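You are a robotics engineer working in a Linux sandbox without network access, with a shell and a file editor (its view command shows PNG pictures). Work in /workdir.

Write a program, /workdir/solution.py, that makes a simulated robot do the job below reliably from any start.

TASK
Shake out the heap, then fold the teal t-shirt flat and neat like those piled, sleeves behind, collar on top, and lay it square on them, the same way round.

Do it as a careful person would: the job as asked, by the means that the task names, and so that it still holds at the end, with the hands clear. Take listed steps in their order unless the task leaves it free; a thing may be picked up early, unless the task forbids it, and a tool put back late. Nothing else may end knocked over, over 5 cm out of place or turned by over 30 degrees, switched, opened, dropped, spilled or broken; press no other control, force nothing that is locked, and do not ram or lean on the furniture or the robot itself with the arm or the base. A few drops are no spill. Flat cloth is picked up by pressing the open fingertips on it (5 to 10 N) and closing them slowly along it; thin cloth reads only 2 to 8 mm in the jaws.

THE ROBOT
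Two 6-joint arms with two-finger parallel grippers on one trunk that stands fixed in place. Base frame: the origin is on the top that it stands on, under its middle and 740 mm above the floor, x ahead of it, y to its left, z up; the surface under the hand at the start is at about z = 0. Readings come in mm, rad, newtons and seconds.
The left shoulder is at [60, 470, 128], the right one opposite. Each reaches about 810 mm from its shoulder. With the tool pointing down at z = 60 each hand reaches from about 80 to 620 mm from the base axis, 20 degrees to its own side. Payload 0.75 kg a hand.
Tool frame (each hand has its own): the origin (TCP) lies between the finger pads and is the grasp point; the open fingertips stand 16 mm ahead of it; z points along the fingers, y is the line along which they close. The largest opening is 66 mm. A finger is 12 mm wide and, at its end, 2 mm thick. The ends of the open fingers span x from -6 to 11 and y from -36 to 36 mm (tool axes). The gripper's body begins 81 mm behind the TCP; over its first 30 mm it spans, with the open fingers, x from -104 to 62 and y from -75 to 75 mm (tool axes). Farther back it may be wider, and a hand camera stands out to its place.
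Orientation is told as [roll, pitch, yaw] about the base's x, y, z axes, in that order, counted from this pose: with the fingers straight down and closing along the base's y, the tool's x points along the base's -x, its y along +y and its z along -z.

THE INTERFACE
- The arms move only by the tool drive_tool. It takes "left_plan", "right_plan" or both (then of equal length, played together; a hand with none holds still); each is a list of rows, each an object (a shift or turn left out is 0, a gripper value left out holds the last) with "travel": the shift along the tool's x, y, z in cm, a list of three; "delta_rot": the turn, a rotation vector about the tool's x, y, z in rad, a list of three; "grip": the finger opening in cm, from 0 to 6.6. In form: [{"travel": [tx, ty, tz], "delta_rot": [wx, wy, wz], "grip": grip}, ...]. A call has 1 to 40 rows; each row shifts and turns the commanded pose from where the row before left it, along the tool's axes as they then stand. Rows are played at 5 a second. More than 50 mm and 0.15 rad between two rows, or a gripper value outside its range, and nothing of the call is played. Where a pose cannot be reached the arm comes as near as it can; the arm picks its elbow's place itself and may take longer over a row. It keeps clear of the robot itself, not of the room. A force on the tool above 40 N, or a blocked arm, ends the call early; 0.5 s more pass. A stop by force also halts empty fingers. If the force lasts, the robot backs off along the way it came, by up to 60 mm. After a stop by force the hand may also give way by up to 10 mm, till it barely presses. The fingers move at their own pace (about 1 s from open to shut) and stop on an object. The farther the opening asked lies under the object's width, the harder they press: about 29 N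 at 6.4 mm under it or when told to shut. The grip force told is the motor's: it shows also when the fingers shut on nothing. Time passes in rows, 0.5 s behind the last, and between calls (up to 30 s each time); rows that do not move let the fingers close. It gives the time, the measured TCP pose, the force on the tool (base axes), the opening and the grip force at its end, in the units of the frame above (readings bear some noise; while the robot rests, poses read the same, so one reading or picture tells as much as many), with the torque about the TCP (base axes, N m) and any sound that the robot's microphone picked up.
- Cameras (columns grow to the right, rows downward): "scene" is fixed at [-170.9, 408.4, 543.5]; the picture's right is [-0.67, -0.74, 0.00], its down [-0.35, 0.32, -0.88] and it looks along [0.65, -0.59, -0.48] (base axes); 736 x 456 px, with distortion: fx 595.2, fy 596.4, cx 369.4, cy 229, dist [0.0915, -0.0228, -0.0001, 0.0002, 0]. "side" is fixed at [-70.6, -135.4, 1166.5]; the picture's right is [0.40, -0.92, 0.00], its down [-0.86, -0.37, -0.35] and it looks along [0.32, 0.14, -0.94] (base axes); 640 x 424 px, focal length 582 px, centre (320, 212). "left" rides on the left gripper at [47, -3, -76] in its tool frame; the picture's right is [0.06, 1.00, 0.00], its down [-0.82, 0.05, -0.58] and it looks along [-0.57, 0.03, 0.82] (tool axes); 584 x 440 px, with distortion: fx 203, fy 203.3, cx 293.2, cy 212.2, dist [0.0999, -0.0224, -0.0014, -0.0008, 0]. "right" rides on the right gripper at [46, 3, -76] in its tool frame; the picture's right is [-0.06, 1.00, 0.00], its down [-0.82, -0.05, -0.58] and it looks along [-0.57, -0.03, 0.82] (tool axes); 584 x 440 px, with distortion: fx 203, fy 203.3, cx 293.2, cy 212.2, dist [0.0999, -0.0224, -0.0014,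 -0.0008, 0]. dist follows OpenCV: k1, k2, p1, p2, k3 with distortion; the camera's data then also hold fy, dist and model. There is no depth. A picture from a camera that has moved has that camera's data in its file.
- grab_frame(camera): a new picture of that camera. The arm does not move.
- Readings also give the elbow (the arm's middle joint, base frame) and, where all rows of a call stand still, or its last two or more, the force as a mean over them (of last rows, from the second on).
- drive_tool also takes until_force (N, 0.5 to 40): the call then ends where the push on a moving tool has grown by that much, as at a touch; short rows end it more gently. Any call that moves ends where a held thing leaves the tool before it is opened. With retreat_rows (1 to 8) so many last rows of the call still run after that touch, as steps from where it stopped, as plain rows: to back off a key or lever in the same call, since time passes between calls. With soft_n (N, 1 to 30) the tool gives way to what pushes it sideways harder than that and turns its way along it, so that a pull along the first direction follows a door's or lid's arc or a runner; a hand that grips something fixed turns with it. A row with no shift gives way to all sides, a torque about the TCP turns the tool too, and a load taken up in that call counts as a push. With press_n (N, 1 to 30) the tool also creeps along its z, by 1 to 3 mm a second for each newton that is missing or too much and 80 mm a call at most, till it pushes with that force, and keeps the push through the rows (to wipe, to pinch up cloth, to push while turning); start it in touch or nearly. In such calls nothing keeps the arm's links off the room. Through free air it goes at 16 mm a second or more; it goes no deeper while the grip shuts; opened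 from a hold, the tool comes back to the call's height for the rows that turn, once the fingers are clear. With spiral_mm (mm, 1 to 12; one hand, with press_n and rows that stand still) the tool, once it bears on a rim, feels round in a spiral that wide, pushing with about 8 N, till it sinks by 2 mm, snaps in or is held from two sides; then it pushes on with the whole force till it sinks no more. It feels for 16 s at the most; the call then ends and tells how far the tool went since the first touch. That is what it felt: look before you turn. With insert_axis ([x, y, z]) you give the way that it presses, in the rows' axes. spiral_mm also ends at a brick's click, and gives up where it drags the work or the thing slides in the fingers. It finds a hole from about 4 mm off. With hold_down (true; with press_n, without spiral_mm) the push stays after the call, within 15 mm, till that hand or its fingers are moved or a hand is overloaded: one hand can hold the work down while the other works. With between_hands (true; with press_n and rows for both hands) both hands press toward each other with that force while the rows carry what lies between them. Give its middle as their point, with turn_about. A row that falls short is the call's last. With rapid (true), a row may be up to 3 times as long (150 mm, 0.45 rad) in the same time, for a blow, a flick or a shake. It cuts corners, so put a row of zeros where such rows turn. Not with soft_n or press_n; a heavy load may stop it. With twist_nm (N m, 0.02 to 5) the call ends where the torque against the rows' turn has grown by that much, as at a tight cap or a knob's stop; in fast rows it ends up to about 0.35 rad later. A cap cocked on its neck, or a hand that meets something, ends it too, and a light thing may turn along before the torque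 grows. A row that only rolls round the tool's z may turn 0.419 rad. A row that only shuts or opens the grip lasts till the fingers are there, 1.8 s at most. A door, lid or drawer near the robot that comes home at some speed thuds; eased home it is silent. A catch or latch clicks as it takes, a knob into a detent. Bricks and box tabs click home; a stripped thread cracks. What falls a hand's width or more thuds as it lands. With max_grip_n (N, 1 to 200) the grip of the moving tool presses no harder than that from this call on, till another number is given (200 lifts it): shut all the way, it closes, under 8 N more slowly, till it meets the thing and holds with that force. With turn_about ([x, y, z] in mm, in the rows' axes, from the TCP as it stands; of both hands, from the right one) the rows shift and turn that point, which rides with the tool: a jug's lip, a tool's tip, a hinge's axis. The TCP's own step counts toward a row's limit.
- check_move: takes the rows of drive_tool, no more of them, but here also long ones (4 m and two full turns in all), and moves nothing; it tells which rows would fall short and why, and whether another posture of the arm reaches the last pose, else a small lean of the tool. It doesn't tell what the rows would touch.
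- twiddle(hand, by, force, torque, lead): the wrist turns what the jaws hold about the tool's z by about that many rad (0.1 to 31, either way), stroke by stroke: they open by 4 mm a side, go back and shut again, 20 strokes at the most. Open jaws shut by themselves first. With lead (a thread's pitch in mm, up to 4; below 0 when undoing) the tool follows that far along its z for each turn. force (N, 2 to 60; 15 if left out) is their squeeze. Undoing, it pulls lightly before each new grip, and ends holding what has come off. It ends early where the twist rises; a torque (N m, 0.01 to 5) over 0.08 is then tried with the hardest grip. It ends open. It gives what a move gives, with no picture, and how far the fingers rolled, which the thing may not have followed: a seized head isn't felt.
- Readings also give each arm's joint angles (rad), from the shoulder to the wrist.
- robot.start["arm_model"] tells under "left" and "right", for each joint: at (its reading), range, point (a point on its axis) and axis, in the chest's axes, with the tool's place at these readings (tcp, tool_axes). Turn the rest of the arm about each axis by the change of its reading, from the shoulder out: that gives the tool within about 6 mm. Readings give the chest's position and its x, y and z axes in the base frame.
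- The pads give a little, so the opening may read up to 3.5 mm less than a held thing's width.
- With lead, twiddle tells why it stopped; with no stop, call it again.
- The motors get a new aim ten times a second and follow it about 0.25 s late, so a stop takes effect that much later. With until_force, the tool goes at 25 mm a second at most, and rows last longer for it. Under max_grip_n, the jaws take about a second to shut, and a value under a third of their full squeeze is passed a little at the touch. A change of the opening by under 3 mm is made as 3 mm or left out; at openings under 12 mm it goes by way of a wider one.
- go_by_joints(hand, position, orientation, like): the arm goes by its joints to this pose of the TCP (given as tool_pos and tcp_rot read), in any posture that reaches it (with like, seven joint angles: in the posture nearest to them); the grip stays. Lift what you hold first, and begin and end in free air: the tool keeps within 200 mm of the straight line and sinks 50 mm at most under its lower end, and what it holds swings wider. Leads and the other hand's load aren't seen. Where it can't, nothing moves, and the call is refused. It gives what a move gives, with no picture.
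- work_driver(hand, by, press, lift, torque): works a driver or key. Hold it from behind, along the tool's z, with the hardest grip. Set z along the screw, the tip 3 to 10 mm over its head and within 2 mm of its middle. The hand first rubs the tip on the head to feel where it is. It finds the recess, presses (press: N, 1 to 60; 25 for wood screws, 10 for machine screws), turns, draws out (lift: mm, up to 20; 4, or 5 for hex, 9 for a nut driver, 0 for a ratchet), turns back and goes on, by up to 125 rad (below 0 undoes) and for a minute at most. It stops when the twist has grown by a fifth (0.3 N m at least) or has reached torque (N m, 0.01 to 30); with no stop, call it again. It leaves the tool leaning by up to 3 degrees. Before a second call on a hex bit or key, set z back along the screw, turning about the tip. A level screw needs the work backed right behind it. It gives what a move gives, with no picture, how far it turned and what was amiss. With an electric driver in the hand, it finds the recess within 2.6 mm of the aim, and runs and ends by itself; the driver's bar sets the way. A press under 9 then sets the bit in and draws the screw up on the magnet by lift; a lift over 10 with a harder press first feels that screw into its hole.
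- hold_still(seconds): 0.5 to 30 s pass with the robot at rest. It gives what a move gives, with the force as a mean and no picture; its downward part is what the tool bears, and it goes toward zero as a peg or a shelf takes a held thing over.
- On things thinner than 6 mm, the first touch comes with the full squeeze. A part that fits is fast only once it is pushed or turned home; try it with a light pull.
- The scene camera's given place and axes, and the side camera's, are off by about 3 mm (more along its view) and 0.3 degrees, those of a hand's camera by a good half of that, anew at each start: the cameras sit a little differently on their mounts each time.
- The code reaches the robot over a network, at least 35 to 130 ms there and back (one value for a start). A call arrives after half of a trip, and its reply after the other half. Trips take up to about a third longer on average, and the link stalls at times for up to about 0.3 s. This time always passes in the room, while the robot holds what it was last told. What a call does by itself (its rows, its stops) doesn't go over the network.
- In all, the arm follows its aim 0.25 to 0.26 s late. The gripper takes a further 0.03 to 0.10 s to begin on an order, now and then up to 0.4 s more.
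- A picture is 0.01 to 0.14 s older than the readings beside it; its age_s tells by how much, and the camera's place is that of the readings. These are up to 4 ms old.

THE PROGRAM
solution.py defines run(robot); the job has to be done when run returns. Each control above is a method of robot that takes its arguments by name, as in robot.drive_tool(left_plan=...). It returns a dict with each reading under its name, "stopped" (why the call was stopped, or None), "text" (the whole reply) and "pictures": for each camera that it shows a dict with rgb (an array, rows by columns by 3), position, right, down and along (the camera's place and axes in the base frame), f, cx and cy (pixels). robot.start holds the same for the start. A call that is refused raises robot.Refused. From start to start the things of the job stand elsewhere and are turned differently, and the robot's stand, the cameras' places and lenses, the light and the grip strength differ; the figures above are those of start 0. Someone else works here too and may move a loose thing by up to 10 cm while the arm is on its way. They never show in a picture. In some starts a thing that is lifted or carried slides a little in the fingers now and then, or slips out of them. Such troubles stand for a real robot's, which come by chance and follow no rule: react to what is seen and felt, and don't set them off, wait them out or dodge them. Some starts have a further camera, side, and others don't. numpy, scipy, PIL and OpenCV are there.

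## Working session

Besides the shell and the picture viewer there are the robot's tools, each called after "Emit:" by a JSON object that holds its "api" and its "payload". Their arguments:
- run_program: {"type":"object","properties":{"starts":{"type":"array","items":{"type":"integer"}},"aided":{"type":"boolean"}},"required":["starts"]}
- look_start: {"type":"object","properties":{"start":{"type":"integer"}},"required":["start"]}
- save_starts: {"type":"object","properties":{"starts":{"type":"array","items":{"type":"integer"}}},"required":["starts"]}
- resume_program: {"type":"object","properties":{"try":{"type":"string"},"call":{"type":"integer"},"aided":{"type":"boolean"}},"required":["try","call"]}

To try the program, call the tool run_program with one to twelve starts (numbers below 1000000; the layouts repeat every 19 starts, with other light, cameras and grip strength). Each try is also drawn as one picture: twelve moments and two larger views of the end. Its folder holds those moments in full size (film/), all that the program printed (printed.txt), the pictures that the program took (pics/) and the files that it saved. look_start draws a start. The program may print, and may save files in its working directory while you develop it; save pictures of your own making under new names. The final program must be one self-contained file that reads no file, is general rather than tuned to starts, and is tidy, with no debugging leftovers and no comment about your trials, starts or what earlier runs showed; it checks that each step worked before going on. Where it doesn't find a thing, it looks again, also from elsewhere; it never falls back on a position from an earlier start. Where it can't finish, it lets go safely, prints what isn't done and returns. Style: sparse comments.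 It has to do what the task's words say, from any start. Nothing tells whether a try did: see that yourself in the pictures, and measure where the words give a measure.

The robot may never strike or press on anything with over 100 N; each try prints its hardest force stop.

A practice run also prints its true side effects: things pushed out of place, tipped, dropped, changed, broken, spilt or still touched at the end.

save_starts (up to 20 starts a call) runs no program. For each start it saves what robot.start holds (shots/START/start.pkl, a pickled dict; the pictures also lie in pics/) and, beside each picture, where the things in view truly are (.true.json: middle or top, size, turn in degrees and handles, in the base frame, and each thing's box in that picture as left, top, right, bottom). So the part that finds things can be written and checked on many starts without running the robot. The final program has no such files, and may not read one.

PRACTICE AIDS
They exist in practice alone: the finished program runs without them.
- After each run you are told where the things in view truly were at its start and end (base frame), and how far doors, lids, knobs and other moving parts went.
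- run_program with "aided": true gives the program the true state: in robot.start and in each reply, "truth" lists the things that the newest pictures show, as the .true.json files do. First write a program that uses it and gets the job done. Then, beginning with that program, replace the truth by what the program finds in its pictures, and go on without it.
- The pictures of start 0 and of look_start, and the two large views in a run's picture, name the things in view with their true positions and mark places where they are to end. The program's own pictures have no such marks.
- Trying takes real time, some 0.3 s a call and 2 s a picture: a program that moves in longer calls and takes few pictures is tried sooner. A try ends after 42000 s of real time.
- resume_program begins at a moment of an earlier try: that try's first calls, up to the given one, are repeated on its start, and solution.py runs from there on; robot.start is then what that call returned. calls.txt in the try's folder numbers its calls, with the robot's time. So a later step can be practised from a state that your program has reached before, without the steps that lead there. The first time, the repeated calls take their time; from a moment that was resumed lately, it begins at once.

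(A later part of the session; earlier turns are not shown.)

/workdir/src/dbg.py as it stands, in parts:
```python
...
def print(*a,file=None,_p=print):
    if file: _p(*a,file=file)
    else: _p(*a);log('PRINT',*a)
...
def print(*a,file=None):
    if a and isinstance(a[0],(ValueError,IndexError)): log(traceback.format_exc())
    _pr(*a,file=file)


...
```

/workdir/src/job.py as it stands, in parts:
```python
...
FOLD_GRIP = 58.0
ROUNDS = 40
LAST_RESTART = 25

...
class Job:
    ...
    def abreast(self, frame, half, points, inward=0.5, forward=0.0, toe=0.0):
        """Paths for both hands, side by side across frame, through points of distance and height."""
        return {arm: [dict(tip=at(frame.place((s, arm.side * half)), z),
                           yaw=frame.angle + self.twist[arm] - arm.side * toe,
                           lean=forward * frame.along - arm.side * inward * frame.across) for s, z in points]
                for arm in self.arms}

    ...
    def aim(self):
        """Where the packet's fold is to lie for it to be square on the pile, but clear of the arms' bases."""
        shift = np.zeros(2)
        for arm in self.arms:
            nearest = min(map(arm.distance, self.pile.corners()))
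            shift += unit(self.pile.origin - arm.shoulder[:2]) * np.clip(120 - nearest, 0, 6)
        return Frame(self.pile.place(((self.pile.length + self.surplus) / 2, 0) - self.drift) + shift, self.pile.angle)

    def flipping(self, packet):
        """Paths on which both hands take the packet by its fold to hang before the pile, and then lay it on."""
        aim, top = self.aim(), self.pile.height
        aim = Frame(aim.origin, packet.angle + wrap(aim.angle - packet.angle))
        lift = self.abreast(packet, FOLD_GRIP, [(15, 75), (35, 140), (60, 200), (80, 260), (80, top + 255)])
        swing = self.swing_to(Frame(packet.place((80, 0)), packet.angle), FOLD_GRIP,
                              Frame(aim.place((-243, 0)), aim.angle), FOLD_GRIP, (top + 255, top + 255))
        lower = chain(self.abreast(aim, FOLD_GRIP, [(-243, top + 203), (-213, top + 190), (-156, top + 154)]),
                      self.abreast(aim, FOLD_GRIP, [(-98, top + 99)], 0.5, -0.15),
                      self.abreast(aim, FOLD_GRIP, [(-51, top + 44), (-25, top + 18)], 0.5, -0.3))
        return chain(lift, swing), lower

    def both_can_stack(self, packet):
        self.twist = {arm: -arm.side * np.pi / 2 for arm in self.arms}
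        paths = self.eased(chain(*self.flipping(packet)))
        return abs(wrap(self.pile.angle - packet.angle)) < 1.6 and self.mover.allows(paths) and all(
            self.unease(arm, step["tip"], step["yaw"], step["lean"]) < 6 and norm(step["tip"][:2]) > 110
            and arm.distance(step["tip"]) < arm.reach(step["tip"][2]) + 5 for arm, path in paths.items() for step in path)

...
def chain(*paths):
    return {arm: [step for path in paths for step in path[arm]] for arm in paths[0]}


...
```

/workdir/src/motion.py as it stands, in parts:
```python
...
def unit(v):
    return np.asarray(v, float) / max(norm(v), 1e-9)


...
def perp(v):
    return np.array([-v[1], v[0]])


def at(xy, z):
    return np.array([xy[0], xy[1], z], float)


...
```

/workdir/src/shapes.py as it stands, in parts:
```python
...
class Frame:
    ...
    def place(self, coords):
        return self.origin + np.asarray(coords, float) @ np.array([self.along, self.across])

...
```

```bash
cd /workdir; cat src/motion.py
```

```text
import re

import cv2
import numpy as np
from scipy import ndimage
from scipy.optimize import least_squares, minimize
from scipy.spatial.transform import Rotation as Rot

FINGERS_DOWN = np.diag([-1.0, 1.0, -1.0])
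TIP = 16.0
OPEN = 66.0
UPRIGHT = np.zeros(2)
# Balls that cover a hand: x, y, z from the fingertips in tool axes, and radius.
HAND_BALLS = np.array([[0, 0, -10, 10], [0, 0, -55, 27], [0, 0, -118, 38], [0, 47, -96, 25], [0, -47, -96, 25],
                       [-80, 0, -127, 28], [44, 0, -106, 22], [0, 0, -170, 35], [0, 0, -216, 34]], float)
MAST_BALLS = np.array([[0, 0, 15, 54], [0, 0, 70, 35]] + [[15 - 0.27 * z, 0, z, 24] for z in range(110, 700, 30)])
BASE_BALLS = np.array([[0, 0, 25, 125], [0, 0, 63, 99], [-137, 0, 39, 85]])


class Setback(Exception):
    """A step did not work."""


class NoWay(Setback):
    """A move was not begun, as the arms cannot make it safely."""


class Spoilt(Setback):
    """The folds are not neat, and the shirt has to be spread anew."""


class Unseen(Spoilt):
    """The shirt does not show on the table."""


def attempt(step):
    try:
        step()
    except Setback as setback:
        print(setback)


def norm(v):
    return float(np.linalg.norm(v))


def unit(v):
    return np.asarray(v, float) / max(norm(v), 1e-9)


def heading(angle):
    return np.array([np.cos(angle), np.sin(angle)])


def bearing(v):
    return float(np.arctan2(v[1], v[0]))


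def wrap(angle):
    return (angle + np.pi) % (2 * np.pi) - np.pi


def perp(v):
    return np.array([-v[1], v[0]])


def at(xy, z):
    return np.array([xy[0], xy[1], z], float)


def turn(vector):
    return cv2.Rodrigues(np.asarray(vector, float))[0]


def turn_between(a, b):
    return Rot.from_matrix(a.T @ b).as_rotvec()


def tool_axes(yaw, lean):
    """Fingers down, turned by yaw, then swung toward the level vector lean by its length."""
    return turn([lean[1], -lean[0], 0.0]) @ turn([0.0, 0.0, yaw]) @ FINGERS_DOWN


def gap(a, b):
    return float((np.linalg.norm(a[:, None, :3] - b[:, :3], axis=-1) - a[:, None, 3] - b[:, 3]).min())


class Arm:
    """One arm's geometry, calibration and aim. Places are those of the fingertips."""

    def __init__(self, name, start):
        self.name = name
        model = start["arm_model"][name]
        points = np.array(model["point"])
        self.shoulder = points[1] + start["chest position"]
        self.side = np.sign(self.shoulder[1])
        self.upper = norm(points[3] - points[1])
        self.fore = norm(points[5] - points[3])
        self.hand = norm(model["tcp"] - points[5]) + TIP
        self.fixed = np.r_[MAST_BALLS, BASE_BALLS + [*self.shoulder[:2], 0, 0]]
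        self.home = at(self.shoulder + [230, -60 * self.side, 0], 300)
        self.errors = np.zeros(9)
        self.mount = np.zeros(6)
        self.note(start)
        self.usual_angles = self.angles
        self.stop()
        self.grip = self.opening if self.opening > 15 else 0.0

    def note(self, reply):
        axes = Rot.from_euler("xyz", reply[self.name + "_tcp_rot"]).as_matrix() @ FINGERS_DOWN
        self.reading = (reply[self.name + "_tool_pos"] + TIP * axes[:, 2], axes)
        self.angles = list(reply[self.name + "_joint angles"])
        self.opening = reply[self.name + "_opening"]
        self.force = np.array(reply[self.name + "_wrist_force"])

    def adopt(self, tip, axes):
        """Take this as the commanded pose, and aim at where it brings the hand."""
        self.command = tip, axes
        rotation, shift = self.correction(self.joints(tip, axes), self.errors)
        self.tip, axes = rotation @ tip + shift, rotation @ axes
        self.lean = unit(axes[:2, 2]) * np.arccos(np.clip(-axes[2, 2], -1, 1))
        rest = tool_axes(0.0, self.lean).T @ axes
        middle = self.azimuth(self.tip)
        self.yaw = middle + wrap(np.arctan2(rest[0, 1], rest[0, 0]) - middle)

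    def stop(self):
        """Aim at where the hand stands, which is only about where the robot now holds it."""
        self.adopt(*self.reading)
        self.adrift = True

    def fall_short(self, tip, axes, text):
        """A row that falls short ends its call, and leaves the command as near to it as the arm can come."""
        missed = re.search(self.name + r" hand out of reach.*?short by ([\d.]+) mm and ([\d.]+) rad", text)
        if missed:
            tip = tip + float(missed[1]) * unit(self.reading[0] - tip)
            axes = axes @ turn(float(missed[2]) * unit(turn_between(axes, self.reading[1])))
            self.adrift = True
        self.adopt(tip, axes)

    def holds(self):
        return self.grip == 0 and 0.7 < self.opening < 30

    def bent_backward(self):
        return self.angles[5] < 0

    def azimuth(self, place):
        return bearing(np.asarray(place)[:2] - self.shoulder[:2])

    def distance(self, place):
        return norm(np.asarray(place)[:2] - self.shoulder[:2])

    def elbow_and_wrist(self, tip, axes):
        d = tip - self.hand * axes[:, 2] - self.shoulder
        span = norm(d)
        bend = np.arccos(np.clip((self.upper**2 + span**2 - self.fore**2) / (2 * self.upper * span), -1, 1))
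        rise = np.arctan2(norm(d[:2]), d[2]) - bend
        return self.shoulder + at(unit(d[:2]) * np.sin(rise), np.cos(rise)) * self.upper, self.shoulder + d

    def balls(self, tip, axes):
        elbow, wrist = self.elbow_and_wrist(tip, axes)
        forearm = np.c_[np.linspace(wrist, elbow, 7)[1:], np.full(6, 30.0)]
        return np.r_[np.c_[tip + HAND_BALLS[:, :3] @ axes.T, HAND_BALLS[:, 3]], forearm]

    def hinge(self, tip, axes):
        """The axis about which the wrist is bent, as long as the sine of its bend."""
        elbow, wrist = self.elbow_and_wrist(tip, axes)
        return np.cross(unit(wrist - elbow), axes[:, 2])

    def bend(self, tip, axes):
        """The sine of the wrist's downward bend. Rows cannot take the arm through a straight wrist."""
        tip, axes = self.command_for(tip, axes)
        return self.hinge(tip, axes)[:2] @ perp(heading(self.azimuth(self.elbow_and_wrist(tip, axes)[1])))

    def joints(self, tip, axes):
        elbow, wrist = self.elbow_and_wrist(tip, axes)
        across, hinge = at(perp(heading(self.azimuth(wrist))), 0.0), self.hinge(tip, axes)
        # A wrist that is nearly straight keeps its hinge level.
        tilted = hinge - (hinge @ across) * across
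        hinge = unit(tilted + max(hinge @ across, 0.25 - norm(tilted), 0) * across)
        return [(np.array([0.0, 0.0, 1.0]), self.shoulder), (across, self.shoulder), (across, elbow),
                (unit(wrist - elbow), wrist), (hinge, wrist), (axes[:, 2], wrist)]

    def correction(self, joints, errors):
        """The rigid motion from where the hand is read to where it truly is."""
        rotation, shift = np.eye(3), errors[6:9].copy()
        for (axis, point), error in zip(joints, errors):
            step = turn(axis * error)
            shift += rotation @ (point - step @ point)
            rotation = rotation @ step
        return rotation, shift

    def true_tip(self):
        rotation, shift = self.correction(self.joints(*self.reading), self.errors)
        return rotation @ self.reading[0] + shift

    def strain(self, tip, axes):
        """Above zero where the pose is out of comfortable reach."""
        elbow, wrist = self.elbow_and_wrist(tip, axes)
        span = norm(wrist - self.shoulder)
        bend = np.arccos(np.clip(unit(wrist - elbow) @ axes[:, 2], -1, 1))
        return max((span - (self.upper + self.fore - 18)) / 100, bend - 2.05)

    def reach(self, height):
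        """How far from the shoulder the fingertips get at that height, with the hand stretched out."""
        return np.sqrt((self.upper + self.fore + self.hand - 30)**2 - (height - self.shoulder[2])**2)

    def axes_for(self, tip, yaw, lean):
        """The tool's axes, rolled back where the wrist would meet its stop."""
        axes = self.leaning_axes(tip, yaw, lean)
        offset = yaw - self.azimuth(tip)
        if abs(offset) < 1.8:
            return axes
        hinge = self.hinge(tip, axes)
        roll = offset + wrap(np.arctan2(-hinge @ axes[:, 0], hinge @ axes[:, 1]) - offset)
        return axes @ turn([0, 0, (roll - np.clip(roll, -2.88, 2.88)) * np.clip(4 * norm(hinge) - 1, 0, 1)])

    def leaning_axes(self, tip, yaw, lean):
        """The tool's axes, leaning further from the shoulder where tip is otherwise out of reach."""
        if self.strain(tip, tool_axes(yaw, lean)) <= 0:
            return tool_axes(yaw, lean)
        out = heading(self.azimuth(tip))
        straight = out * np.arctan2(self.distance(tip), self.shoulder[2] - tip[2])

        def leaning(share):
            return tool_axes(yaw, lean + share * (straight - lean))

        high = next((share for share in np.arange(1, 17) / 16 if self.strain(tip, leaning(share)) <= 0), 1.0)
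        low = high - 1 / 16
        for _ in range(6):
            mid = (low + high) / 2
            low, high = (mid, high) if self.strain(tip, leaning(mid)) > 0 else (low, mid)
        return leaning(high)

    def pose(self):
        return self.tip, self.axes_for(self.tip, self.yaw, self.lean)

    def command_for(self, tip, axes):
        rotation, shift = self.correction(self.joints(tip, axes), self.errors)
        return rotation.T @ (tip - shift), rotation.T @ axes

    def mast_gap(self, tip, axes, opening):
        """How far the fingertips stay from the zone round the mast's foot that the robot keeps them out of."""
        tip, axes = self.command_for(tip, axes)
        return min(norm((tip + axes @ (x, y * opening / 2, 0))[:2]) for x in (-6, 6) for y in (-1, 1)) - 68

    def route(self, tip, **end):
        """Steps to tip that swerve round the mast and the arm's own base."""
        count = max(1, int(norm(tip - self.tip) / 90))
        steps = []
        for t in np.arange(1, count + 1) / count:
            place = self.tip + t * (tip - self.tip)
            for centre in (np.zeros(2), self.shoulder[:2]):
                first, last = (min(200.0, norm(p[:2] - centre)) for p in (self.tip, tip))
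                radius = min(200.0, first + 300 * t, last + 300 * (1 - t))
                place[:2] = centre + unit(place[:2] - centre) * max(radius, norm(place[:2] - centre))
            steps.append({"tip": place, **{k: getattr(self, k) + t * (v - getattr(self, k)) for k, v in end.items()}})
        return steps

    def leg(self, step, count):
        """Rows from the present aim to that of step, the poses and the commands on the way, and the state after them."""
        tip, yaw = np.asarray(step.get("tip", self.tip), float), step.get("yaw", self.yaw)
        lean, grip = np.asarray(step.get("lean", self.lean), float), step.get("grip", self.grip)
        first_tip, first_axes = self.command_for(*self.pose())
        lag, twist = self.command[0] - first_tip, turn_between(first_axes, self.command[1])
        rows, poses, commands = [], [], [self.command]
        for t in np.arange(1, count + 1) / count:
            place = self.tip + t * (tip - self.tip)
            poses.append((place, self.axes_for(place, self.yaw + t * (yaw - self.yaw), self.lean + t * (lean - self.lean))))
            place, axes = self.command_for(*poses[-1])
            commands.append((place + (1 - t) * lag, axes @ turn((1 - t) * twist)))
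            (last_place, last_axes), (place, axes) = commands[-2:]
            travel = place - last_place - TIP * (axes[:, 2] - last_axes[:, 2])
            rows.append({"travel": (last_axes.T @ travel / 10).tolist(),
                         "delta_rot": turn_between(last_axes, axes).tolist(),
                         "grip": float(np.clip(grip, 0, OPEN)) / 10})
        return rows, poses, commands[1:], (tip, yaw, lean, grip, commands[-1])

    def state(self):
        return self.tip, self.yaw, self.lean, self.grip, self.command

    def restore(self, state):
        self.tip, self.yaw, self.lean, self.grip, self.command = state


class Mover:
    def __init__(self, robot):
        self.robot = robot
        self.arms = (Arm("left", robot.start), Arm("right", robot.start))
        self.reply = robot.start

    def call(self, control, **arguments):
        try:
            self.reply = control(**arguments)
        except self.robot.Refused as refusal:
            for arm in self.arms:
                arm.stop()
            raise Setback(refusal) from None
        for arm in self.arms:
            arm.note(self.reply)

    def clearance(self, poses):
        """The least gap between the arms at these poses, and from them to the rest of the robot."""
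        balls = [arm.balls(*pose) for arm, pose in poses.items()]
        gaps = [gap(b, arm.fixed) for b, arm in zip(balls, poses)]
        return min(gaps + [gap(*balls)] if len(balls) == 2 else gaps)

    def rows_for(self, paths, speed, rapid):
        most_travel, most_turn = (148.0, 0.44) if rapid else (49.5, 0.148)
        plans, aims = {arm: [] for arm in paths}, []
        standing = {arm: arm.pose() for arm in self.arms}
        least = min(0.0, self.clearance(standing) - 3)
        for k in range(max(map(len, paths.values()))):
            steps = {arm: path[k] if k < len(path) else {} for arm, path in paths.items()}
            count = 1
            for arm, step in steps.items():
                way = norm(step.get("tip", arm.tip) - arm.tip)
                count = max(count, step.get("rows", 1), int(np.ceil(5 * way / step.get("speed", speed))))
            while True:
                legs = {arm: arm.leg(step, count) for arm, step in steps.items()}
                excess = max(max(norm(row["delta_rot"]) / most_turn, 10 * norm(row["travel"]) / most_travel)
                             for leg in legs.values() for row in leg[0])
                if excess <= 1:
                    break
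                if count > 120:
                    raise NoWay("no smooth way for the arm")
                count = max(count + 1, int(count * min(excess, 3)))
            for i in range(count):
                if self.clearance({**standing, **{arm: leg[1][i] for arm, leg in legs.items()}}) < least:
                    raise NoWay("an arm would touch the robot")
            for arm, (rows, _, _, state) in legs.items():
                plans[arm] += rows
                arm.restore(state)
            aim = {arm: dict(zip(("tip", "yaw", "lean", "grip"), arm.state())) for arm in paths}
            aims += [(k, aim, {arm: leg[2][i] for arm, leg in legs.items()}) for i in range(count)]
        return plans, aims

    def allows(self, paths):
        """Whether the arms would keep clear on these paths, were they at their first steps."""
        before = [arm.state() for arm in self.arms]
        for arm, path in paths.items():
            arm.tip, arm.yaw, arm.lean = (path[0][key] for key in ("tip", "yaw", "lean"))
            arm.command = arm.command_for(*arm.pose())
        try:
            return bool(self.rows_for(paths, 240.0, False))
        except NoWay:
            return False
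        finally:
            for arm, state in zip(self.arms, before):
                arm.restore(state)

    def go(self, paths, speed=240.0, **options):
        """Play paths together. A path is a list of steps: dicts of tip, yaw, lean, grip, rows and speed."""
        before = [arm.state() for arm in self.arms]
        try:
            plans, aims = self.rows_for(paths, speed, options.get("rapid"))
        except NoWay:
            for arm, state in zip(self.arms, before):
                arm.restore(state)
            raise
        size = int(np.ceil(len(aims) / np.ceil(len(aims) / 40)))
        for first in range(0, len(aims), size):
            self.call(self.robot.drive_tool, **options,
                      **{arm.name + "_plan": rows[first:first + size] for arm, rows in plans.items()})
            short = re.search("out of reach.*", self.reply["text"])
            why = self.reply["stopped"] or short and short[0]
            if not why:
                continue
            row = re.search(r"row (\d+)", why)
            k, aim, commands = aims[min(first + (int(row[1]) - 1 if row else 0), len(aims) - 1)]
            for arm in paths:
                if self.reply["stopped"]:
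                    arm.stop()
                else:
                    arm.fall_short(*commands[arm], self.reply["text"])
                arm.grip = aim[arm]["grip"]
            rest = {arm: [aim[arm]] + path[k + 1:] for arm, path in paths.items()}
            # Cloth that only settles in the jaws stops a move too.
            if "left the tool" in why and all(arm.holds() for arm in paths if arm.grip == 0):
                return self.go(rest, speed, **options)
            if not self.reply["stopped"]:
                if any(len(path) > 1 for path in rest.values()):
                    return self.go({arm: [{**path[0], **(path[1:] or [{}])[0]}] + path[2:] for arm, path in rest.items()},
                                   speed, **options)
                if all(norm(arm.tip - aim[arm]["tip"]) < 25 for arm in paths):
                    return
            raise Setback(why.split(";")[0])

    def travel(self, goals):
        """Take empty hands to their goals: straight, or else turning them beside their own shoulders first."""
        def paths(goals):
            return {arm: arm.route(**goal) + [{}] for arm, goal in goals.items()}

        try:
            self.go(paths(goals))
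        except Setback:
            for arm in goals:
                attempt(lambda: self.go(paths({arm: dict(tip=arm.home)})))
                if norm(arm.tip - arm.home) > 25 or arm.bent_backward():
                    arm.adopt(arm.home, FINGERS_DOWN)
                    self.anchor(arm, arm.usual_angles)
            self.go({arm: [dict(goal, tip=arm.home)] for arm, goal in goals.items()})
            for arm, goal in goals.items():
                self.go(paths({arm: goal}))
        for arm in goals:
            if arm.adrift:
                attempt(lambda: self.anchor(arm, arm.angles))

    def anchor(self, arm, posture):
        """Take a raised hand to its commanded pose by the joints; after this that pose is known exactly."""
        tip, axes = arm.command
        self.call(self.robot.go_by_joints, hand=arm.name, position=(tip - TIP * axes[:, 2]).tolist(),
                  orientation=Rot.from_matrix(axes @ FINGERS_DOWN).as_euler("xyz").tolist(), like=posture)
        if self.reply["stopped"]:
            arm.stop()
            raise Setback(self.reply["stopped"])
        arm.adrift = False

    def settle(self, arms, sag=(-25, 14)):
        """In free air, take what the hands are off their aims as a fault of the commands."""
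        for arm in arms:
            error = arm.true_tip() - arm.tip
            error[2] -= np.clip(error[2], *sag)
            arm.command = arm.command[0] + error, arm.command[1]
```

```bash
cd /workdir; cat src/dbg.py; sed -n 283,345p src/job.py
```

```text
import time, pickle, traceback, functools
T0=time.time();N=[0]
np.set_printoptions(precision=1,suppress=True,linewidth=250)
def log(*a):
    with open('log.txt','a') as f: print(*a,file=f)
def _fmt(x):
    if isinstance(x,Pile): return f'Pile({x.origin},{np.degrees(x.angle):.1f},{x.length:.0f}x{x.width:.0f}x{x.height:.0f},fl {x.flower})'
    if isinstance(x,Frame): return f'Frame({x.origin},{np.degrees(x.angle):.1f})'
    if isinstance(x,Grasp): return f'G({x.place},{np.degrees(bearing(x.closing)):.0f},sp {x.spin:.1f})'
    if isinstance(x,Arm): return x.name
    if isinstance(x,dict): return '{'+', '.join(f'{_fmt(k)}:{_fmt(v)}' for k,v in x.items())+'}'
    if isinstance(x,(list,tuple)): return '['+', '.join(_fmt(v) for v in x[:4])+']' if not(len(x) and isinstance(x[0],View)) else f'{len(x)} views'
    if isinstance(x,float): return f'{x:.2f}'
    return str(x) if not isinstance(x,Sight) else f'Sight({area(x.cloth):.0f},white {area(x.white&x.cloth):.0f})'
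def _pack(views): return [dict(v.__dict__,rgb=cv2.imencode('.jpg',v.rgb[...,::-1],[1,97,cv2.IMWRITE_JPEG_SAMPLING_FACTOR,cv2.IMWRITE_JPEG_SAMPLING_FACTOR_444])[1]) for v in views]
def dump(tag,views,job,**k):
    N[0]+=1;log('  dump',N[0],tag,'calls',CALLS[0])
    pickle.dump(dict(views=_pack(views),pile=job.pile and job.pile.__dict__,station=job.station and job.station.__dict__,**k),open(f'{N[0]:02d}_{tag}.pkl','wb'))
def save_state(job):
    pickle.dump(dict(arms=[(a.errors,a.mount) for a in job.arms],atlas=[x.astype(np.float16) for x in job.eyes.atlas],table=job.table>0,pile=job.pile.__dict__,station=job.station.__dict__),open('state.pkl','wb'))
def _wrap(cls,name,after=None):
    f=getattr(cls,name)
    @functools.wraps(f)
    def g(self,*a,**k):
        log(f'> {name} call {CALLS[0]}',_fmt(a)[:230]) if name not in('plan_grasps','find_hem','shirt_frame') else 0
        try: r=f(self,*a,**k)
        except Setback as e:
            if not getattr(e,'said',0): log('  SETBACK',name,e);e.said=1
            raise
        if r is not None: log(f'< {name}',_fmt(r)[:230])
        if after: after(self,r)
        return r
    setattr(cls,name,g)
def _surveyed(j,r):
    log('pile',_fmt(j.pile),'station',_fmt(j.station),*[(np.degrees(a.errors[:6]),a.errors[6:]) for a in j.arms]);dump('survey',j.sight.views,j,height=4.);save_state(j)
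_wrap(Job,'survey',_surveyed)
_wrap(Job,'observe',lambda j,r:dump('look',r.views,j,height=r.height))
_wrap(Job,'view_closely',lambda j,r:dump('close',r,j,height=30.))
_wrap(Job,'crease_excess',lambda j,r:dump('hold',LAST[0].views,j,height=7.))
for _n in 'make_room both_can_stack smooth find_pile hem_corners spread pull_out lay_from find_hem lay_flat turn_over shirt_frame carry_over fold_hem fold_sleeve tuck packet_frame review faults take_off fold_side fold_sides strip_frame covers fold_half stack recover pinch plan_grasps'.split(): _wrap(Job,_n)
_si=Sight.__init__
def _si2(self,views,height,pile=None,*a): _si(self,views,height,pile,*a);LAST[:]=[self]
LAST=[]
Sight.__init__=_si2
_reg=register
def register(*a,**k):
    r=_reg(*a,**k);REG.append(f'{len(r[1])}({norm(r[0][:3])*1000:.0f},{norm(r[0][3:]):.1f})' if r else '-');return r
REG=[];CALLS=[0]
class Spy:
    def __init__(s,r): s.r=r;s.start=r.start;s.Refused=r.Refused;s.job=None
    def grab_frame(s,**k): CALLS[0]+=1;return s.r.grab_frame(**k)
    def go_by_joints(s,**k): CALLS[0]+=1;log('  BYJOINTS',k['hand']);r=s.r.go_by_joints(**k);log('   ',r['time'],r['stopped'],r[k['hand']+'_tool_pos']-np.array(k['position']));return r
    def __getattr__(s,n): return getattr(s.r,n)
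    def drive_tool(s,**k):
        CALLS[0]+=1;r=s.r.drive_tool(**k);s.last=r
        odd=[l for l in r['text'].split('\n') if not l.startswith(('time','left_','right_','chest','left joints','right joints','stops so'))]
        if odd: log('  TEXT',CALLS[0],len(k.get('left_plan') or k.get('right_plan')),'rows',*odd)
        return r
_go=Mover.go
def _go2(self,paths,*a,**k):
    if REG: log('  reg',*REG);REG.clear()
    try: return _go(self,paths,*a,**k)
    finally:
        r=self.reply
        log(f"  go {CALLS[0]} t{r['time']:.0f} real {time.time()-T0:.0f} {(r['stopped'] or '')[:90]}",*[f"| {a.name[0]} {a.tip.round()} e {(a.true_tip()-a.tip).round()} F {a.force.round()} o {a.opening}" for a in paths])
Mover.go=_go2
def print(*a,file=None,_p=print):
    if file: _p(*a,file=file)
    else: _p(*a);log('PRINT',*a)
_run=run
def run(robot):
    import os;log('cwd',os.getcwd())
    try: (globals().get('experiment') or _run)(Spy(robot))
    except Exception: log(traceback.format_exc());raise

_ff=Job.faults
def _faults(self):
    n=len(ALLV);r=_ff(self);dump('final',ALLV[n:],self,height=50.);ALLV.clear();return r
Job.faults=_faults
ALLV=[];_lk=Eyes.look
def _look(self,*a,**k):
    r=_lk(self,*a,**k);ALLV.extend(r);return r
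Eyes.look=_look
_ei=Eyes.__init__
def _ei2(self,m):
    _ei(self,m)
    import os
    if os.getcwd().split('start')[-1] in NOSIDE: self.overhead=[];log('NO SIDE CAMERA')
Eyes.__init__=_ei2
NOSIDE=[]
_pr=print
def print(*a,file=None):
    if a and isinstance(a[0],(ValueError,IndexError)): log(traceback.format_exc())
    _pr(*a,file=file)


def resumed(robot,run):
    s0=pickle.load(open('/workdir/shots/0/start.pkl','rb'));st=pickle.load(open(f'/workdir/runs/{run}/state.pkl','rb'))
    r=robot.hold_still(seconds=0.5)
    robot.start=dict(s0,**{k:v for k,v in r.items() if k!='pictures'})
    j=Job(robot)
    for a,(e,m) in zip(j.arms,st['arms']):
        a.errors,a.mount=e,m;a.adopt(a.true_tip(),a.reading[1])
    j.eyes.atlas=tuple(x.astype(np.float32) for x in st['atlas']);j.table=depth_inside(st['table'])
    j.pile=object.__new__(Pile);j.pile.__dict__.update(st['pile']);j.station=Frame(st['station']['origin'],st['station']['angle'])
    return j
def peek(j,tag,cams):
    N[0]+=1
    for c in cams: cv2.imwrite(f'p{N[0]:02d}_{tag}_{c}.jpg',j.mover.robot.grab_frame(camera=c)['pictures'][c]['rgb'][...,::-1])
def watch(j,arm,place,target,lean=.5):
    d=np.asarray(target,float)-np.asarray(place[:2],float)
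    j.mover.travel({arm:dict(tip=np.array(place,float),yaw=arm.azimuth(place)+wrap(bearing(d)-arm.azimuth(place)),lean=unit(d)*lean,grip=OPEN)})
def final(j):
    c=j.pile.origin;a=j.arm_for(c)
    dump('final',[v for back,swing in ((130,.3),(20,-.25)) for v in j.eyes.look(c,[a],250.,back,swing)],j,height=50.)
ROUNDS=19;LAST_RESTART=11
                break
            self.go({arm: [dict(tip=arm.tip - [0, 0, give[arm] * (0.6 if arm.force[2] > force - 2 else 1)])] for arm in light})
        down = [arm for arm in spots if arm.true_tip()[2] < self.floor_at(spots[arm]) + sink[arm] + 17]
        if not down:
            return
        try:
            self.go({arm: [dict(grip=0, tip=arm.tip - [0, 0, sink[arm]], rows=5), dict(rows=2)] for arm in down})
        except Setback:
            self.go({arm: [dict(rows=3)] for arm in down})

    def check_hold(self, arms):
        if not all(arm.holds() for arm in arms):
            raise Setback("a hand has no cloth")

    def release(self, ways, sweep=25.0, rise=8.0):
        """Open a little and draw each hand off along its way, which flattens the edge that it held."""
        paths = {}
        for arm, way in ways.items():
            free = (d for d in np.arange(sweep, 0, -5) if arm.mast_gap(arm.tip + at(d * way, 0), arm.pose()[1], 28) > -3)
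            shift = way * next(free, 0.0)
            paths[arm] = [dict(tip=arm.tip + at(shift, rise), speed=90), dict(tip=arm.tip + at(shift, 110))]
        try:
            self.go({arm: [dict(grip=28)] + path for arm, path in self.eased(paths).items()})
        except Setback:
            self.go({arm: [dict(grip=28), dict(tip=at(arm.tip, 150))] for arm in ways})

    def spin_between(self, a, b, angle):
        """The turn that brings a line with a on its left and b on its right to lie across angle."""
        return wrap(angle - bearing(perp(b - a)))

    def take_pair(self, grasps):
        """Pinch with both hands; returns the frame between them, whose left is the left hand."""
        a, b = (grasps[arm].place for arm in self.arms)
        bar = Frame((a + b) / 2, bearing(perp(b - a)))
        self.pinch(grasps)
        self.twist = {arm: round((arm.yaw - bar.angle - np.pi / 2) / np.pi) * np.pi + np.pi / 2 for arm in self.arms}
        return bar

    def abreast(self, frame, half, points, inward=0.5, forward=0.0, toe=0.0):
        """Paths for both hands, side by side across frame, through points of distance and height."""
        return {arm: [dict(tip=at(frame.place((s, arm.side * half)), z),
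                           yaw=frame.angle + self.twist[arm] - arm.side * toe,
                           lean=forward * frame.along - arm.side * inward * frame.across) for s, z in points]
                for arm in self.arms}

    def pause(self, rows):
        return {arm: [dict(rows=rows)] for arm in self.arms}

    def swing_to(self, bar, half, goal, goal_half, heights, from_grasp=False):
        """Paths that turn and carry the line between the hands from bar to goal."""
        count = 1 + int(abs(goal.angle - bar.angle) / 0.4)
        paths = {arm: [] for arm in self.arms}
        for t in np.arange(1, count + 1) / count:
            frame = Frame(bar.origin + t * (goal.origin - bar.origin), bar.angle + t * (goal.angle - bar.angle))
            for arm, (step,) in self.abreast(frame, half + t * (goal_half - half), [(0, np.interp(t, (0, 1), heights))]).items():
                paths[arm].append(dict(step, lean=arm.lean + t * (step["lean"] - arm.lean)) if from_grasp else step)
        return paths

    def within_reach(self, frame, far, half, height):
        """The greatest distance along frame, up to far, at which both hands can be held at that height."""
        while far > 100 and any(arm.distance(frame.place((far, half * arm.side))) > arm.reach(height) for arm in self.arms):
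            far -= 5
        return far
```

```bash
cd /workdir; for s in 149 172 158 157 150; do echo == $s; grep -m1 '^pile' runs/045_start$s/log.txt | cut -c1-110; awk '/^> stack call/{p=1} /^> review/{p=0} p' runs/045_start$s/log.txt | grep -E '^  go|TEXT|packet_frame' | tail -7 | cut -c1-230; done; for s in 152 159 154; do grep -c '^> observe' runs/045_start$s/log.txt; grep -E '^> (spread|lay_flat|fold_sides|take_off|turn_over)' runs/045_start$s/log.txt | cut -d' ' -f2 | tr '\n' ' '; grep '^  go' runs/045_start$s/log.txt | tail -1 | cut -c1-40; done
```

```text
== 149
pile Pile([422.1 180.7],-31.6,222x188x37,fl [459.5 159.9]) station Frame([ 64.  -12.7],-30.2) (array([-0.7,  0
  go 181 t248 real 2043  | l [271. -63.  40.] e [0. 1. 4.] F [ 1. -2.  3.] o 47.9 | r [ 215. -165.   40.] e [-2. -1.  4.] F [1. 0. 4.] o 47.9
  go 182 t249 real 2069  | l [271. -63.  -3.] e [ 1. -5. 14.] F [ 2. -1. 12.] o 47.8 | r [ 215. -165.    4.] e [1. 3. 8.] F [-2. -2. 15.] o 47.9
  go 183 t250 real 2091  | l [271. -63.  -7.] e [ 2. -6. 17.] F [-3.  5. 16.] o 47.4
  go 184 t253 real 2172  | l [271. -63.  -7.] e [ 8. -6. 17.] F [ 3. -2. 14.] o 6.5 | r [ 215. -165.    4.] e [6. 2. 8.] F [ 1. -1. 12.] o 7.0
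  go 185 t260 real 2314  | l [340. 299. 291.] e [ 4. -4. -2.] F [11. -5.  5.] o 6.0 | r [280. 200. 291.] e [  3.  -1. -11.] F [ -5. -19.  -6.] o 6.5
  go 189 t264 real 2466  | l [526. 186.  54.] e [-1. -3.  2.] F [-13.   6.   4.] o 6.0 | r [466.  87.  54.] e [-12.   9.   5.] F [-13. -12.   7.] o 7.0
  go 190 t267 real 2549  | l [547. 173. 164.] e [  1.  -4. -21.] F [11. -4. -2.] o 28.1 | r [487.  73. 164.] e [  2.  -1. -28.] F [13. 12. -1.] o 27.9
== 172
pile Pile([520.4 132.9],-47.1,224x187x36,fl [550.2 102.5]) station Frame([ 64.5 -12.1],-30.1) (array([-0.9,  0
  go 164 t247 real 2115  | l [272. -60. 135.] e [ 1.  1. -4.] F [-7.  9. -0.] o 48.0 | r [ 208. -156.  135.] e [-1. -2. -1.] F [-1.  0.  5.] o 48.0
  go 168 t249 real 2121  | l [272. -60.  40.] e [2. 1. 3.] F [ 2. -3.  4.] o 48.0 | r [ 208. -156.   40.] e [-1. -1.  1.] F [-0.  1.  5.] o 48.0
  go 169 t250 real 2143  | l [272. -60.  -3.] e [ 3. -4. 14.] F [ 2. -3. 13.] o 47.8 | r [ 208. -156.    4.] e [2. 5. 9.] F [-4. -1. 18.] o 48.0
  go 170 t252 real 2214  | l [272. -60.  -3.] e [ 7. -4. 15.] F [  8. -10.  13.] o 7.0 | r [ 208. -156.    4.] e [4. 5. 9.] F [-3. -4. 14.] o 5.8
  go 171 t260 real 2366  | l [476. 269. 291.] e [  5.  -2. -11.] F [ 7. -2. -1.] o 6.0 | r [389. 191. 291.] e [  3.   1. -14.] F [ -8. -19.  -4.] o 5.5
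  go 175 t265 real 2536  | l [621. 106.  54.] e [-2. -0.  3.] F [-0.  0.  7.] o 6.0 | r [535.  29.  54.] e [-12.  12.   6.] F [-4. -0.  8.] o 5.8
  go 176 t268 real 2636  | l [638.  88. 164.] e [  1.   3. -24.] F [11. -6. -4.] o 28.0 | r [552.  10. 164.] e [ -1.  -0. -31.] F [ 3.  3. -5.] o 27.5
== 158
pile Pile([307.2 135.7],-63.2,223x184x37,fl [326.1  97.8]) station Frame([ 39.8 -50.3],-35.4) (array([ 0.5,  0
  go 169 t253 real 2274  | l [213. -69. 135.] e [ 1.  3. -7.] F [-4.  9. -1.] o 48.0 | r [ 139. -159.  135.] e [ 1. -1. -0.] F [-0.  0.  6.] o 47.5
  go 173 t255 real 2282  | l [213. -69.  40.] e [ 1.  3. -2.] F [ 1. -2.  4.] o 48.0 | r [ 139. -159.   40.] e [ 0. -1. -0.] F [-1.  2.  4.] o 47.5
  go 174 t256 real 2302  | l [213. -69.  -4.] e [ 4. -6. 13.] F [ 1. -1. 16.] o 47.5 | r [ 139. -159.    5.] e [1. 4. 6.] F [-2. -1. 17.] o 47.7
  go 175 t259 real 2374  | l [213. -69.  -4.] e [ 8. -7. 13.] F [-2.  6. 14.] o 5.6 | r [ 139. -159.    5.] e [4. 5. 6.] F [ 3.  1. 13.] o 6.2
  go 176 t266 real 2599  | l [298. 279. 292.] e [ 3. -8. -4.] F [11. -6.  4.] o 4.8 | r [195. 226. 292.] e [  2.   0. -11.] F [ 0. -8. -1.] o 5.3
  go 180 t271 real 2783  | l [399.  86.  55.] e [-4. -0.  2.] F [-8.  7.  8.] o 5.0 | r [296.  32.  55.] e [-8. 11.  1.] F [ 2. 16.  6.] o 5.5
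  go 181 t273 real 2848  | l [410.  64. 165.] e [  0.  -5. -18.] F [ 21. -19.   6.] o 28.1 | r [307.  10. 165.] e [ -1.  -3. -23.] F [-0. -0. -8.] o 27.4
== 157
pile Pile([277.9 276.8],14.3,222x186x36,fl [319.7 285.6]) station Frame([ 60.9 -25.5],-3.0) (array([-0.3,  0.5
  go 186 t249 real 2196  | l [283.  35.  -0.] e [ 4. -5.  9.] F [ 1.  2. 16.] o 47.2 | r [275. -81.   1.] e [ 3.  4. 10.] F [-5. -9. 19.] o 47.5
  go 187 t252 real 2258  | l [283.  35.  -0.] e [ 9. -4.  9.] F [-0.  3. 14.] o 7.5 | r [275. -81.   1.] e [10.  4. 10.] F [ 1. -2. 16.] o 5.2
  go 188 t258 real 2391  | l [136. 299. 291.] e [ 4. -2. -1.] F [ 3. -4.  5.] o 6.0 | r [164. 187. 291.] e [  2.   1. -12.] F [ -6. -19.  -8.] o 4.5
  go 192 t264 real 2544  | l [347. 353.  54.] e [-6. -5. -0.] F [-12.   1.  12.] o 6.8 | r [376. 241.  54.] e [-14.   7.   7.] F [ -8. -10.  14.] o 4.2
  TEXT 193 6 rows right hand out of reach, approached as far as the arm can: row 3 (row 3: the arm is stretched; short by 3.0 mm and 0.035 rad)
  go 194 t267 real 2679  | l [371. 359. 164.] e [ -1.  -1. -10.] F [ 0. -1. -6.] o 27.8 | r [400. 247. 164.] e [  3.  -2. -43.] F [  4.   4. -10.] o 28.2
  go 194 t267 real 2679  | l [371. 359. 164.] e [ -1.  -1. -10.] F [ 0. -1. -6.] o 27.8 | r [400. 247. 164.] e [  3.  -2. -43.] F [  4.   4. -10.] o 28.2
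== 150
pile Pile([427.4 167.7],-38.8,223x187x36,fl [461.5 143.3]) station Frame([ 62.7 -16.2],-32.2) (array([-0.6,  0
  go 374 t591 real 6715  | l [254. -60. 135.] e [-1.  2. -2.] F [-7. 13. -2.] o 47.6 | r [ 182. -150.  135.] e [-2.  0.  3.] F [0. 2. 5.] o 47.8
  go 378 t593 real 6730  | l [254. -60.  40.] e [-0.  1.  1.] F [ 1. -2.  4.] o 47.6 | r [ 182. -150.   40.] e [-6.  3.  4.] F [-0.  3.  5.] o 47.8
  go 379 t595 real 6764  | l [254. -60.  -3.] e [ 0. -3. 14.] F [ 1. -0. 13.] o 47.4 | r [ 182. -150.    4.] e [2. 3. 8.] F [-2. -0. 13.] o 47.8
  go 380 t597 real 6846  | l [254. -60.  -3.] e [ 3. -3. 15.] F [-2.  4. 11.] o 4.4 | r [ 182. -150.    4.] e [6. 4. 8.] F [ 1.  2. 11.] o 6.2
  go 381 t604 real 7036  | l [364. 291. 291.] e [ 3. -4. -4.] F [13. -5.  5.] o 3.9 | r [289. 202. 291.] e [  6.  -1. -12.] F [ -3. -12.  -3.] o 5.8
  go 385 t610 real 7209  | l [531. 152.  54.] e [-4. -2.  2.] F [-13.   8.   5.] o 3.9 | r [457.  63.  54.] e [-11.   9.   6.] F [-3. -1. 10.] o 6.2
  go 386 t612 real 7286  | l [550. 136. 164.] e [  1.   1. -21.] F [15. -7. -0.] o 28.1 | r [476.  47. 164.] e [  1.  -1. -27.] F [10.  9. -1.] o 28.3
31
spread lay_flat fold_sides take_off spread spread spread lay_flat fold_sides take_off spread spread spread spread spread spread lay_flat turn_over lay_flat fold_sides   go 794 t1147 real 12287  | l [290. 410
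30
spread lay_flat fold_sides take_off spread spread spread spread spread spread spread lay_flat turn_over lay_flat lay_flat turn_over lay_flat spread lay_flat lay_flat fold_sides   go 723 t1138 real 11819  | l [290. 410
27
spread lay_flat lay_flat fold_sides take_off spread spread spread spread lay_flat turn_over lay_flat spread spread spread spread lay_flat fold_sides   go 659 t995 real 10940  | l [290. 410.
```

```bash
cd /workdir; K=1 python fi.py 1.0 6 '045_*' >/dev/null 2>&1
```

```text
(no output)
```

View /workdir/v/a.png

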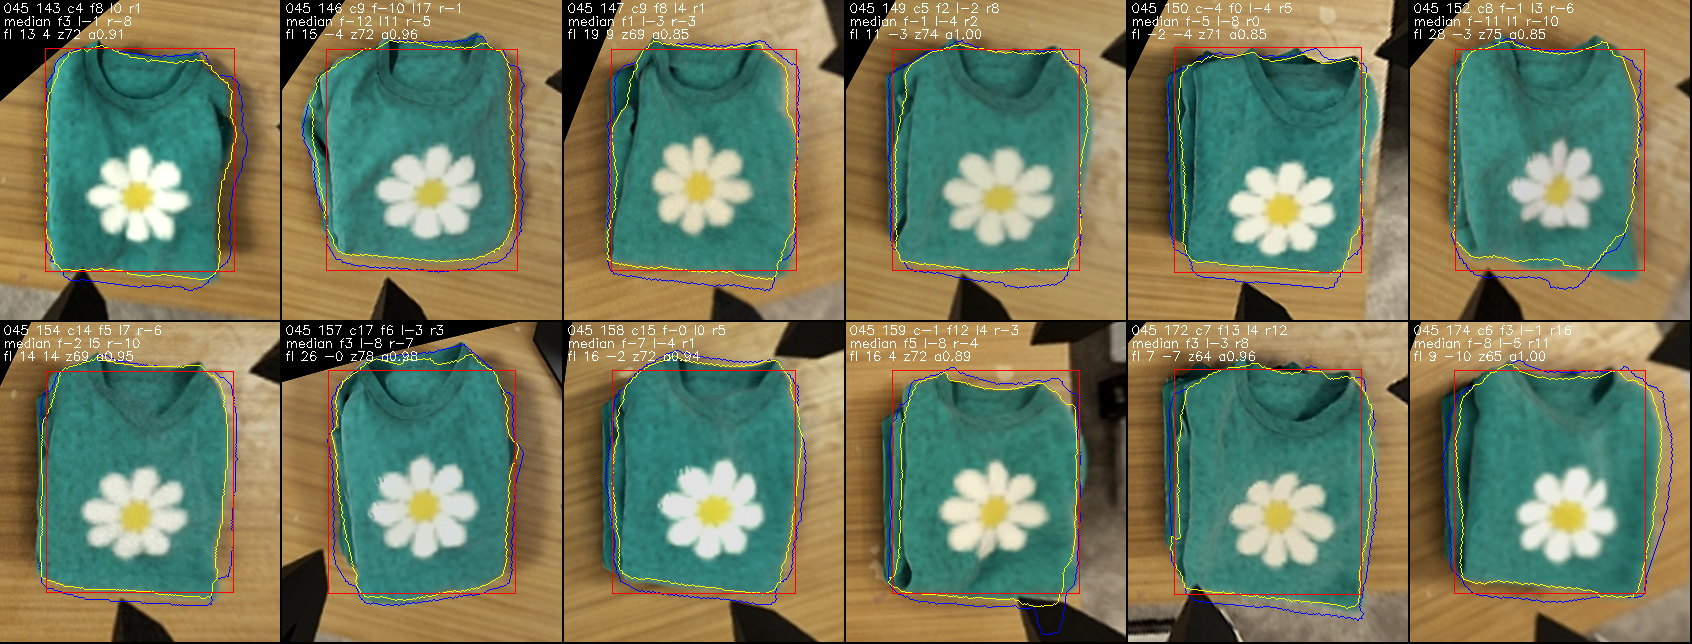

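```bash
cd /workdir; python - <<'E'
import re
s=open('src/job.py').read()
old="""                      self.abreast(aim, FOLD_GRIP, [(-51, top + 44), (-25, top + 18)], 0.5, -0.3))
        return chain(lift, swing), lower
"""
new="""                      self.abreast(aim, FOLD_GRIP, [(-51, top + 44), (-25, top + 18)], 0.5, -0.3))
        # An arm that swings about its shoulder trails more than the other, which would turn the packet.
        lags = {arm: arm.lag(path[-1]["tip"], aim.along) for arm, path in lower.items()}
        common = aim.along * np.mean([lag @ aim.along for lag in lags.values()])
        for arm, path in lower.items():
            for step in path[1:]:
                step["tip"] = step["tip"] + at(lags[arm] - common, 0)
        return chain(lift, swing), lower
"""
if 'lags = ' not in s:
    assert s.count(old)==1
    open('src/job.py','w').write(s.replace(old,new))
m=open('src/motion.py').read()
old="""    def elbow_and_wrist(self, tip, axes):
"""
new="""    def lag(self, place, direction):
        \"\"\"How far friction in the first joint keeps the hand behind as it moves through place in that direction.\"\"\"
        swing = perp(place[:2] - self.shoulder[:2])
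        return 0.022 * swing * (unit(swing) @ direction)

    def elbow_and_wrist(self, tip, axes):
"""
if 'def lag' not in m:
    assert m.count(old)==1
    open('src/motion.py','w').write(m.replace(old,new))
E
cat fake6.py; grep -n "\.lag\b" src/*.py
```

```text
"""dry run of fold_half and stack: bends along the way"""
from fake import *
import re
from multiprocessing import Pool
Fake.Refused=KeyError
def one(r):
    out=[];last=None;done=set()
    for l in open(r+'/log.txt'):
        if l.startswith('  dump') and ' look ' in l: last=int(l.split()[1])
        k='half' if l.startswith('> fold_half') else 'stack' if l.startswith('< packet_frame') else None
        if not k or k in done: continue
        done.add(k)
        n=[float(x) for x in re.findall(r'-?\d+\.?\d*',l.split('Frame')[1])];p=S.Frame(n[:2],np.radians(n[2]))
        j=job_from(f'{r}/{last:02d}_look.pkl');j.observe=lambda *a:j.sight;j.find_pile=lambda *a:0;j.check_pile=lambda a:0;j.smooth=lambda s:0
        for a,(e,m) in zip(j.arms,pickle.load(open(r+'/state.pkl','rb'))['arms']): a.errors=e
        B=[];pg=j.plan_grasps;P=[]
        def spy(g): x=pg(g);P[:]=[x];return x
        j.plan_grasps=spy;leg=S.Arm.leg
        def leg2(s,step,count):
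            x=leg(s,step,count)
            for t,ax in x[1]:
                b=s.bend(t,ax);h=s.hinge(*s.command_for(t,ax));B.append((b,np.sqrt(max(h@h-b*b,0)),s.name,*t.round()))
            return x
        S.Arm.leg=leg2
        try:
            if k=='half': j.fold_half(p,n[3]);w=''
            else: w=j.both_can_stack(p);B.clear();j.stack(p,w)
        except S.Setback as e: w=str(e)
        S.Arm.leg=leg
        b=min(B) if B else (9,9);c=min(B,key=lambda x:np.hypot(max(x[0],0),x[1])) if B else (9,9)
        out.append(f'{r[5:]} {k} {w} cost {P and round(P[0][1])} lean {P and P[0][0] and [round(S.norm(v["lean"]),2) for v in P[0][0].values()]} min {b[0]:.2f} {b[1]:.2f} {[x if isinstance(x,str) else int(x) for x in b[2:]]} near {c[0]:.2f} {c[1]:.2f}')
    return out
for o in Pool(2).map(one,[f for a in sys.argv[1:] for f in sorted(glob.glob('runs/'+a))]): print(*o,sep='\n')
src/job.py:739:        lags = {arm: arm.lag(path[-1]["tip"], aim.along) for arm, path in lower.items()}
```

```bash
cd /workdir; cat src/motion.py src/vision.py src/shapes.py src/job.py > solution.py; head -12 fake.py; time timeout 200 python fake6.py '045_*' '044_*' 2>&1 | grep -v ' half ' | cut -c1-150; rm -f log.txt
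```

```text
"""dry run of single steps on dumped states with an ideal robot"""
from dv import *
import traceback
class Fake:
    def __init__(s,start): s.start=start;s.job=None
    def drive_tool(s,**k):
        r=dict(s.start,stopped=None,text='')
        for a in s.job.arms:
            tip,ax=a.command
            r[a.name+'_tool_pos']=tip-S.TIP*ax[:,2];r[a.name+'_tcp_rot']=S.Rot.from_matrix(ax@S.FINGERS_DOWN).as_euler('xyz')
            r[a.name+'_opening']=a.grip or 3.;r[a.name+'_wrist_force']=[0,0,12]
        return r
045_start143 stack False cost 5 lean [0.0] min 0.88 0.24 ['left', 468, 351, 161] near 0.88 0.24
045_start146 stack True cost 8 lean [0.5, 0.5] min 0.28 0.28 ['right', 135, -166, 5] near 0.28 0.28
045_start147 stack False cost 6 lean [0.0] min 0.93 0.01 ['left', 422, -26, 290] near 0.93 0.01
045_start149 stack True cost 10 lean [0.5, 0.38] min 0.30 0.03 ['right', 215, -164, 4] near 0.30 0.03
045_start150 stack True cost 9 lean [0.5, 0.5] min 0.23 0.28 ['right', 171, -159, 5] near 0.23 0.28
045_start152 stack False cost 7 lean [0.0] min 0.89 0.03 ['left', 381, -83, 290] near 0.89 0.03
045_start154 stack True cost 11 lean [0.5, 0.37] min 0.24 0.05 ['right', 339, 240, 291] near 0.24 0.05
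045_start157 stack True cost 6 lean [0.5, 0.5] min 0.03 0.09 ['right', 406, 241, 62] near 0.03 0.09
045_start158 stack True cost 15 lean [0.38, 0.5] min 0.25 0.32 ['right', 140, -158, 5] near 0.25 0.32
045_start159 stack False cost 8 lean [0.0] min 0.90 0.16 ['left', 496, 271, 110] near 0.91 0.03
045_start172 stack True cost 8 lean [0.5, 0.5] min 0.19 0.09 ['right', 208, -155, 4] near 0.19 0.09
045_start174 stack True cost 12 lean [0.5, 0.5] min 0.27 0.31 ['right', 173, -142, 4] near 0.27 0.31
044_start103 stack True cost 9 lean [0.5, 0.37] min 0.32 0.07 ['right', 223, -159, 4] near 0.32 0.07
044_start107 stack True cost 6 lean [0.5, 0.5] min 0.30 0.22 ['right', 278, -105, 2] near 0.30 0.22
044_start109 stack False cost 6 lean [0.0] min 0.93 0.02 ['left', 449, 340, 162] near 0.93 0.02
044_start133 stack False cost 7 lean [0.0] min 0.90 0.04 ['left', 388, -80, 290] near 0.90 0.04
044_start136 stack True cost 12 lean [0.5, 0.5] min 0.29 0.34 ['right', 158, -148, 5] near 0.29 0.34
044_start137 stack False cost 4 lean [0.0] min 0.76 0.10 ['right', 260, -473, 76] near 0.76 0.10
044_start138 stack True cost 6 lean [0.5, 0.5] min 0.14 0.12 ['right', 396, 241, 59] near 0.14 0.12
044_start140 stack False cost 8 lean [0.0] min 0.90 0.16 ['left', 494, 267, 109] near 0.91 0.03
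044_start153 stack True cost 8 lean [0.5, 0.5] min 0.18 0.05 ['right', 207, -155, 4] near 0.18 0.05
044_start155 stack True cost 11 lean [0.5, 0.5] min 0.24 0.26 ['right', 151, -156, 5] near 0.24 0.26
044_start91 stack False cost 5 lean [0.0] min 0.61 0.22 ['left', -113, 305, 75] near 0.61 0.22
real	1m17.519s
user	2m20.703s
sys	0m2.396s
```

```bash
cd /workdir; grep -n '#' solution.py; grep -n 'open(\|pickle\|truth\|import ' solution.py; python -m pyflakes solution.py 2>&1 | head; awk 'length>130' solution.py | wc -l
```

```text
13:# Balls that cover a hand: x, y, z from the fingertips in tool axes, and radius.
182:        # A wrist that is nearly straight keeps its hinge level.
382:            # Cloth that only settles in the jaws stops a move too.
760:# Half of the spread shirt's outline: distance from the hem, distance from the middle line.
991:    # Looking
1118:    # Handling
1238:            # The arm gives way the more, the farther it reaches.
1344:    # Spreading
1358:        # With the wearer's left sleeve in the left hand, the shirt ends face down once it is laid by its hem.
1362:            # Cloth that lies open is best taken by the ends of one edge, and not where it was just let go.
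1418:        # Where the cloth was held at random it may show a corner that is not at a seam.
1524:    # Folding
1532:        # From the hand alone the raised crease seems to lie farther out.
1651:        # Lifting the hem steeply draws the collar in, to where it lies on the table and within reach.
1680:    # Stacking
1700:        # An arm that swings about its shoulder trails more than the other, which would turn the packet.
1741:        # A deep pinch raises a ridge that keeps the hanging packet flat.
1744:        # A hand that cannot lean back draws the fold along as it lets go, so it has to stop short.
1822:    # The whole job
1898:            # Without cloth beside both armpits, a sleeve is tucked away or the body is rolled off its seams.
1:import re
3:import cv2
4:import numpy as np
5:from scipy import ndimage
6:from scipy.optimize import least_squares, minimize
7:from scipy.spatial.transform import Rotation as Rot
python3.13: No module named pyflakes
0
```

```bash
cd /workdir; cp -r src old/src_048; cat src/motion.py src/vision.py src/shapes.py src/job.py | sed 's/^ROUNDS = 40/ROUNDS = 19/; s/^LAST_RESTART = 25/LAST_RESTART = 11/' > solution.py; python -c "import solution as s; print(s.ROUNDS, s.LAST_RESTART)"; cp solution.py old/tidy_048.py
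```

```text
19 11
```

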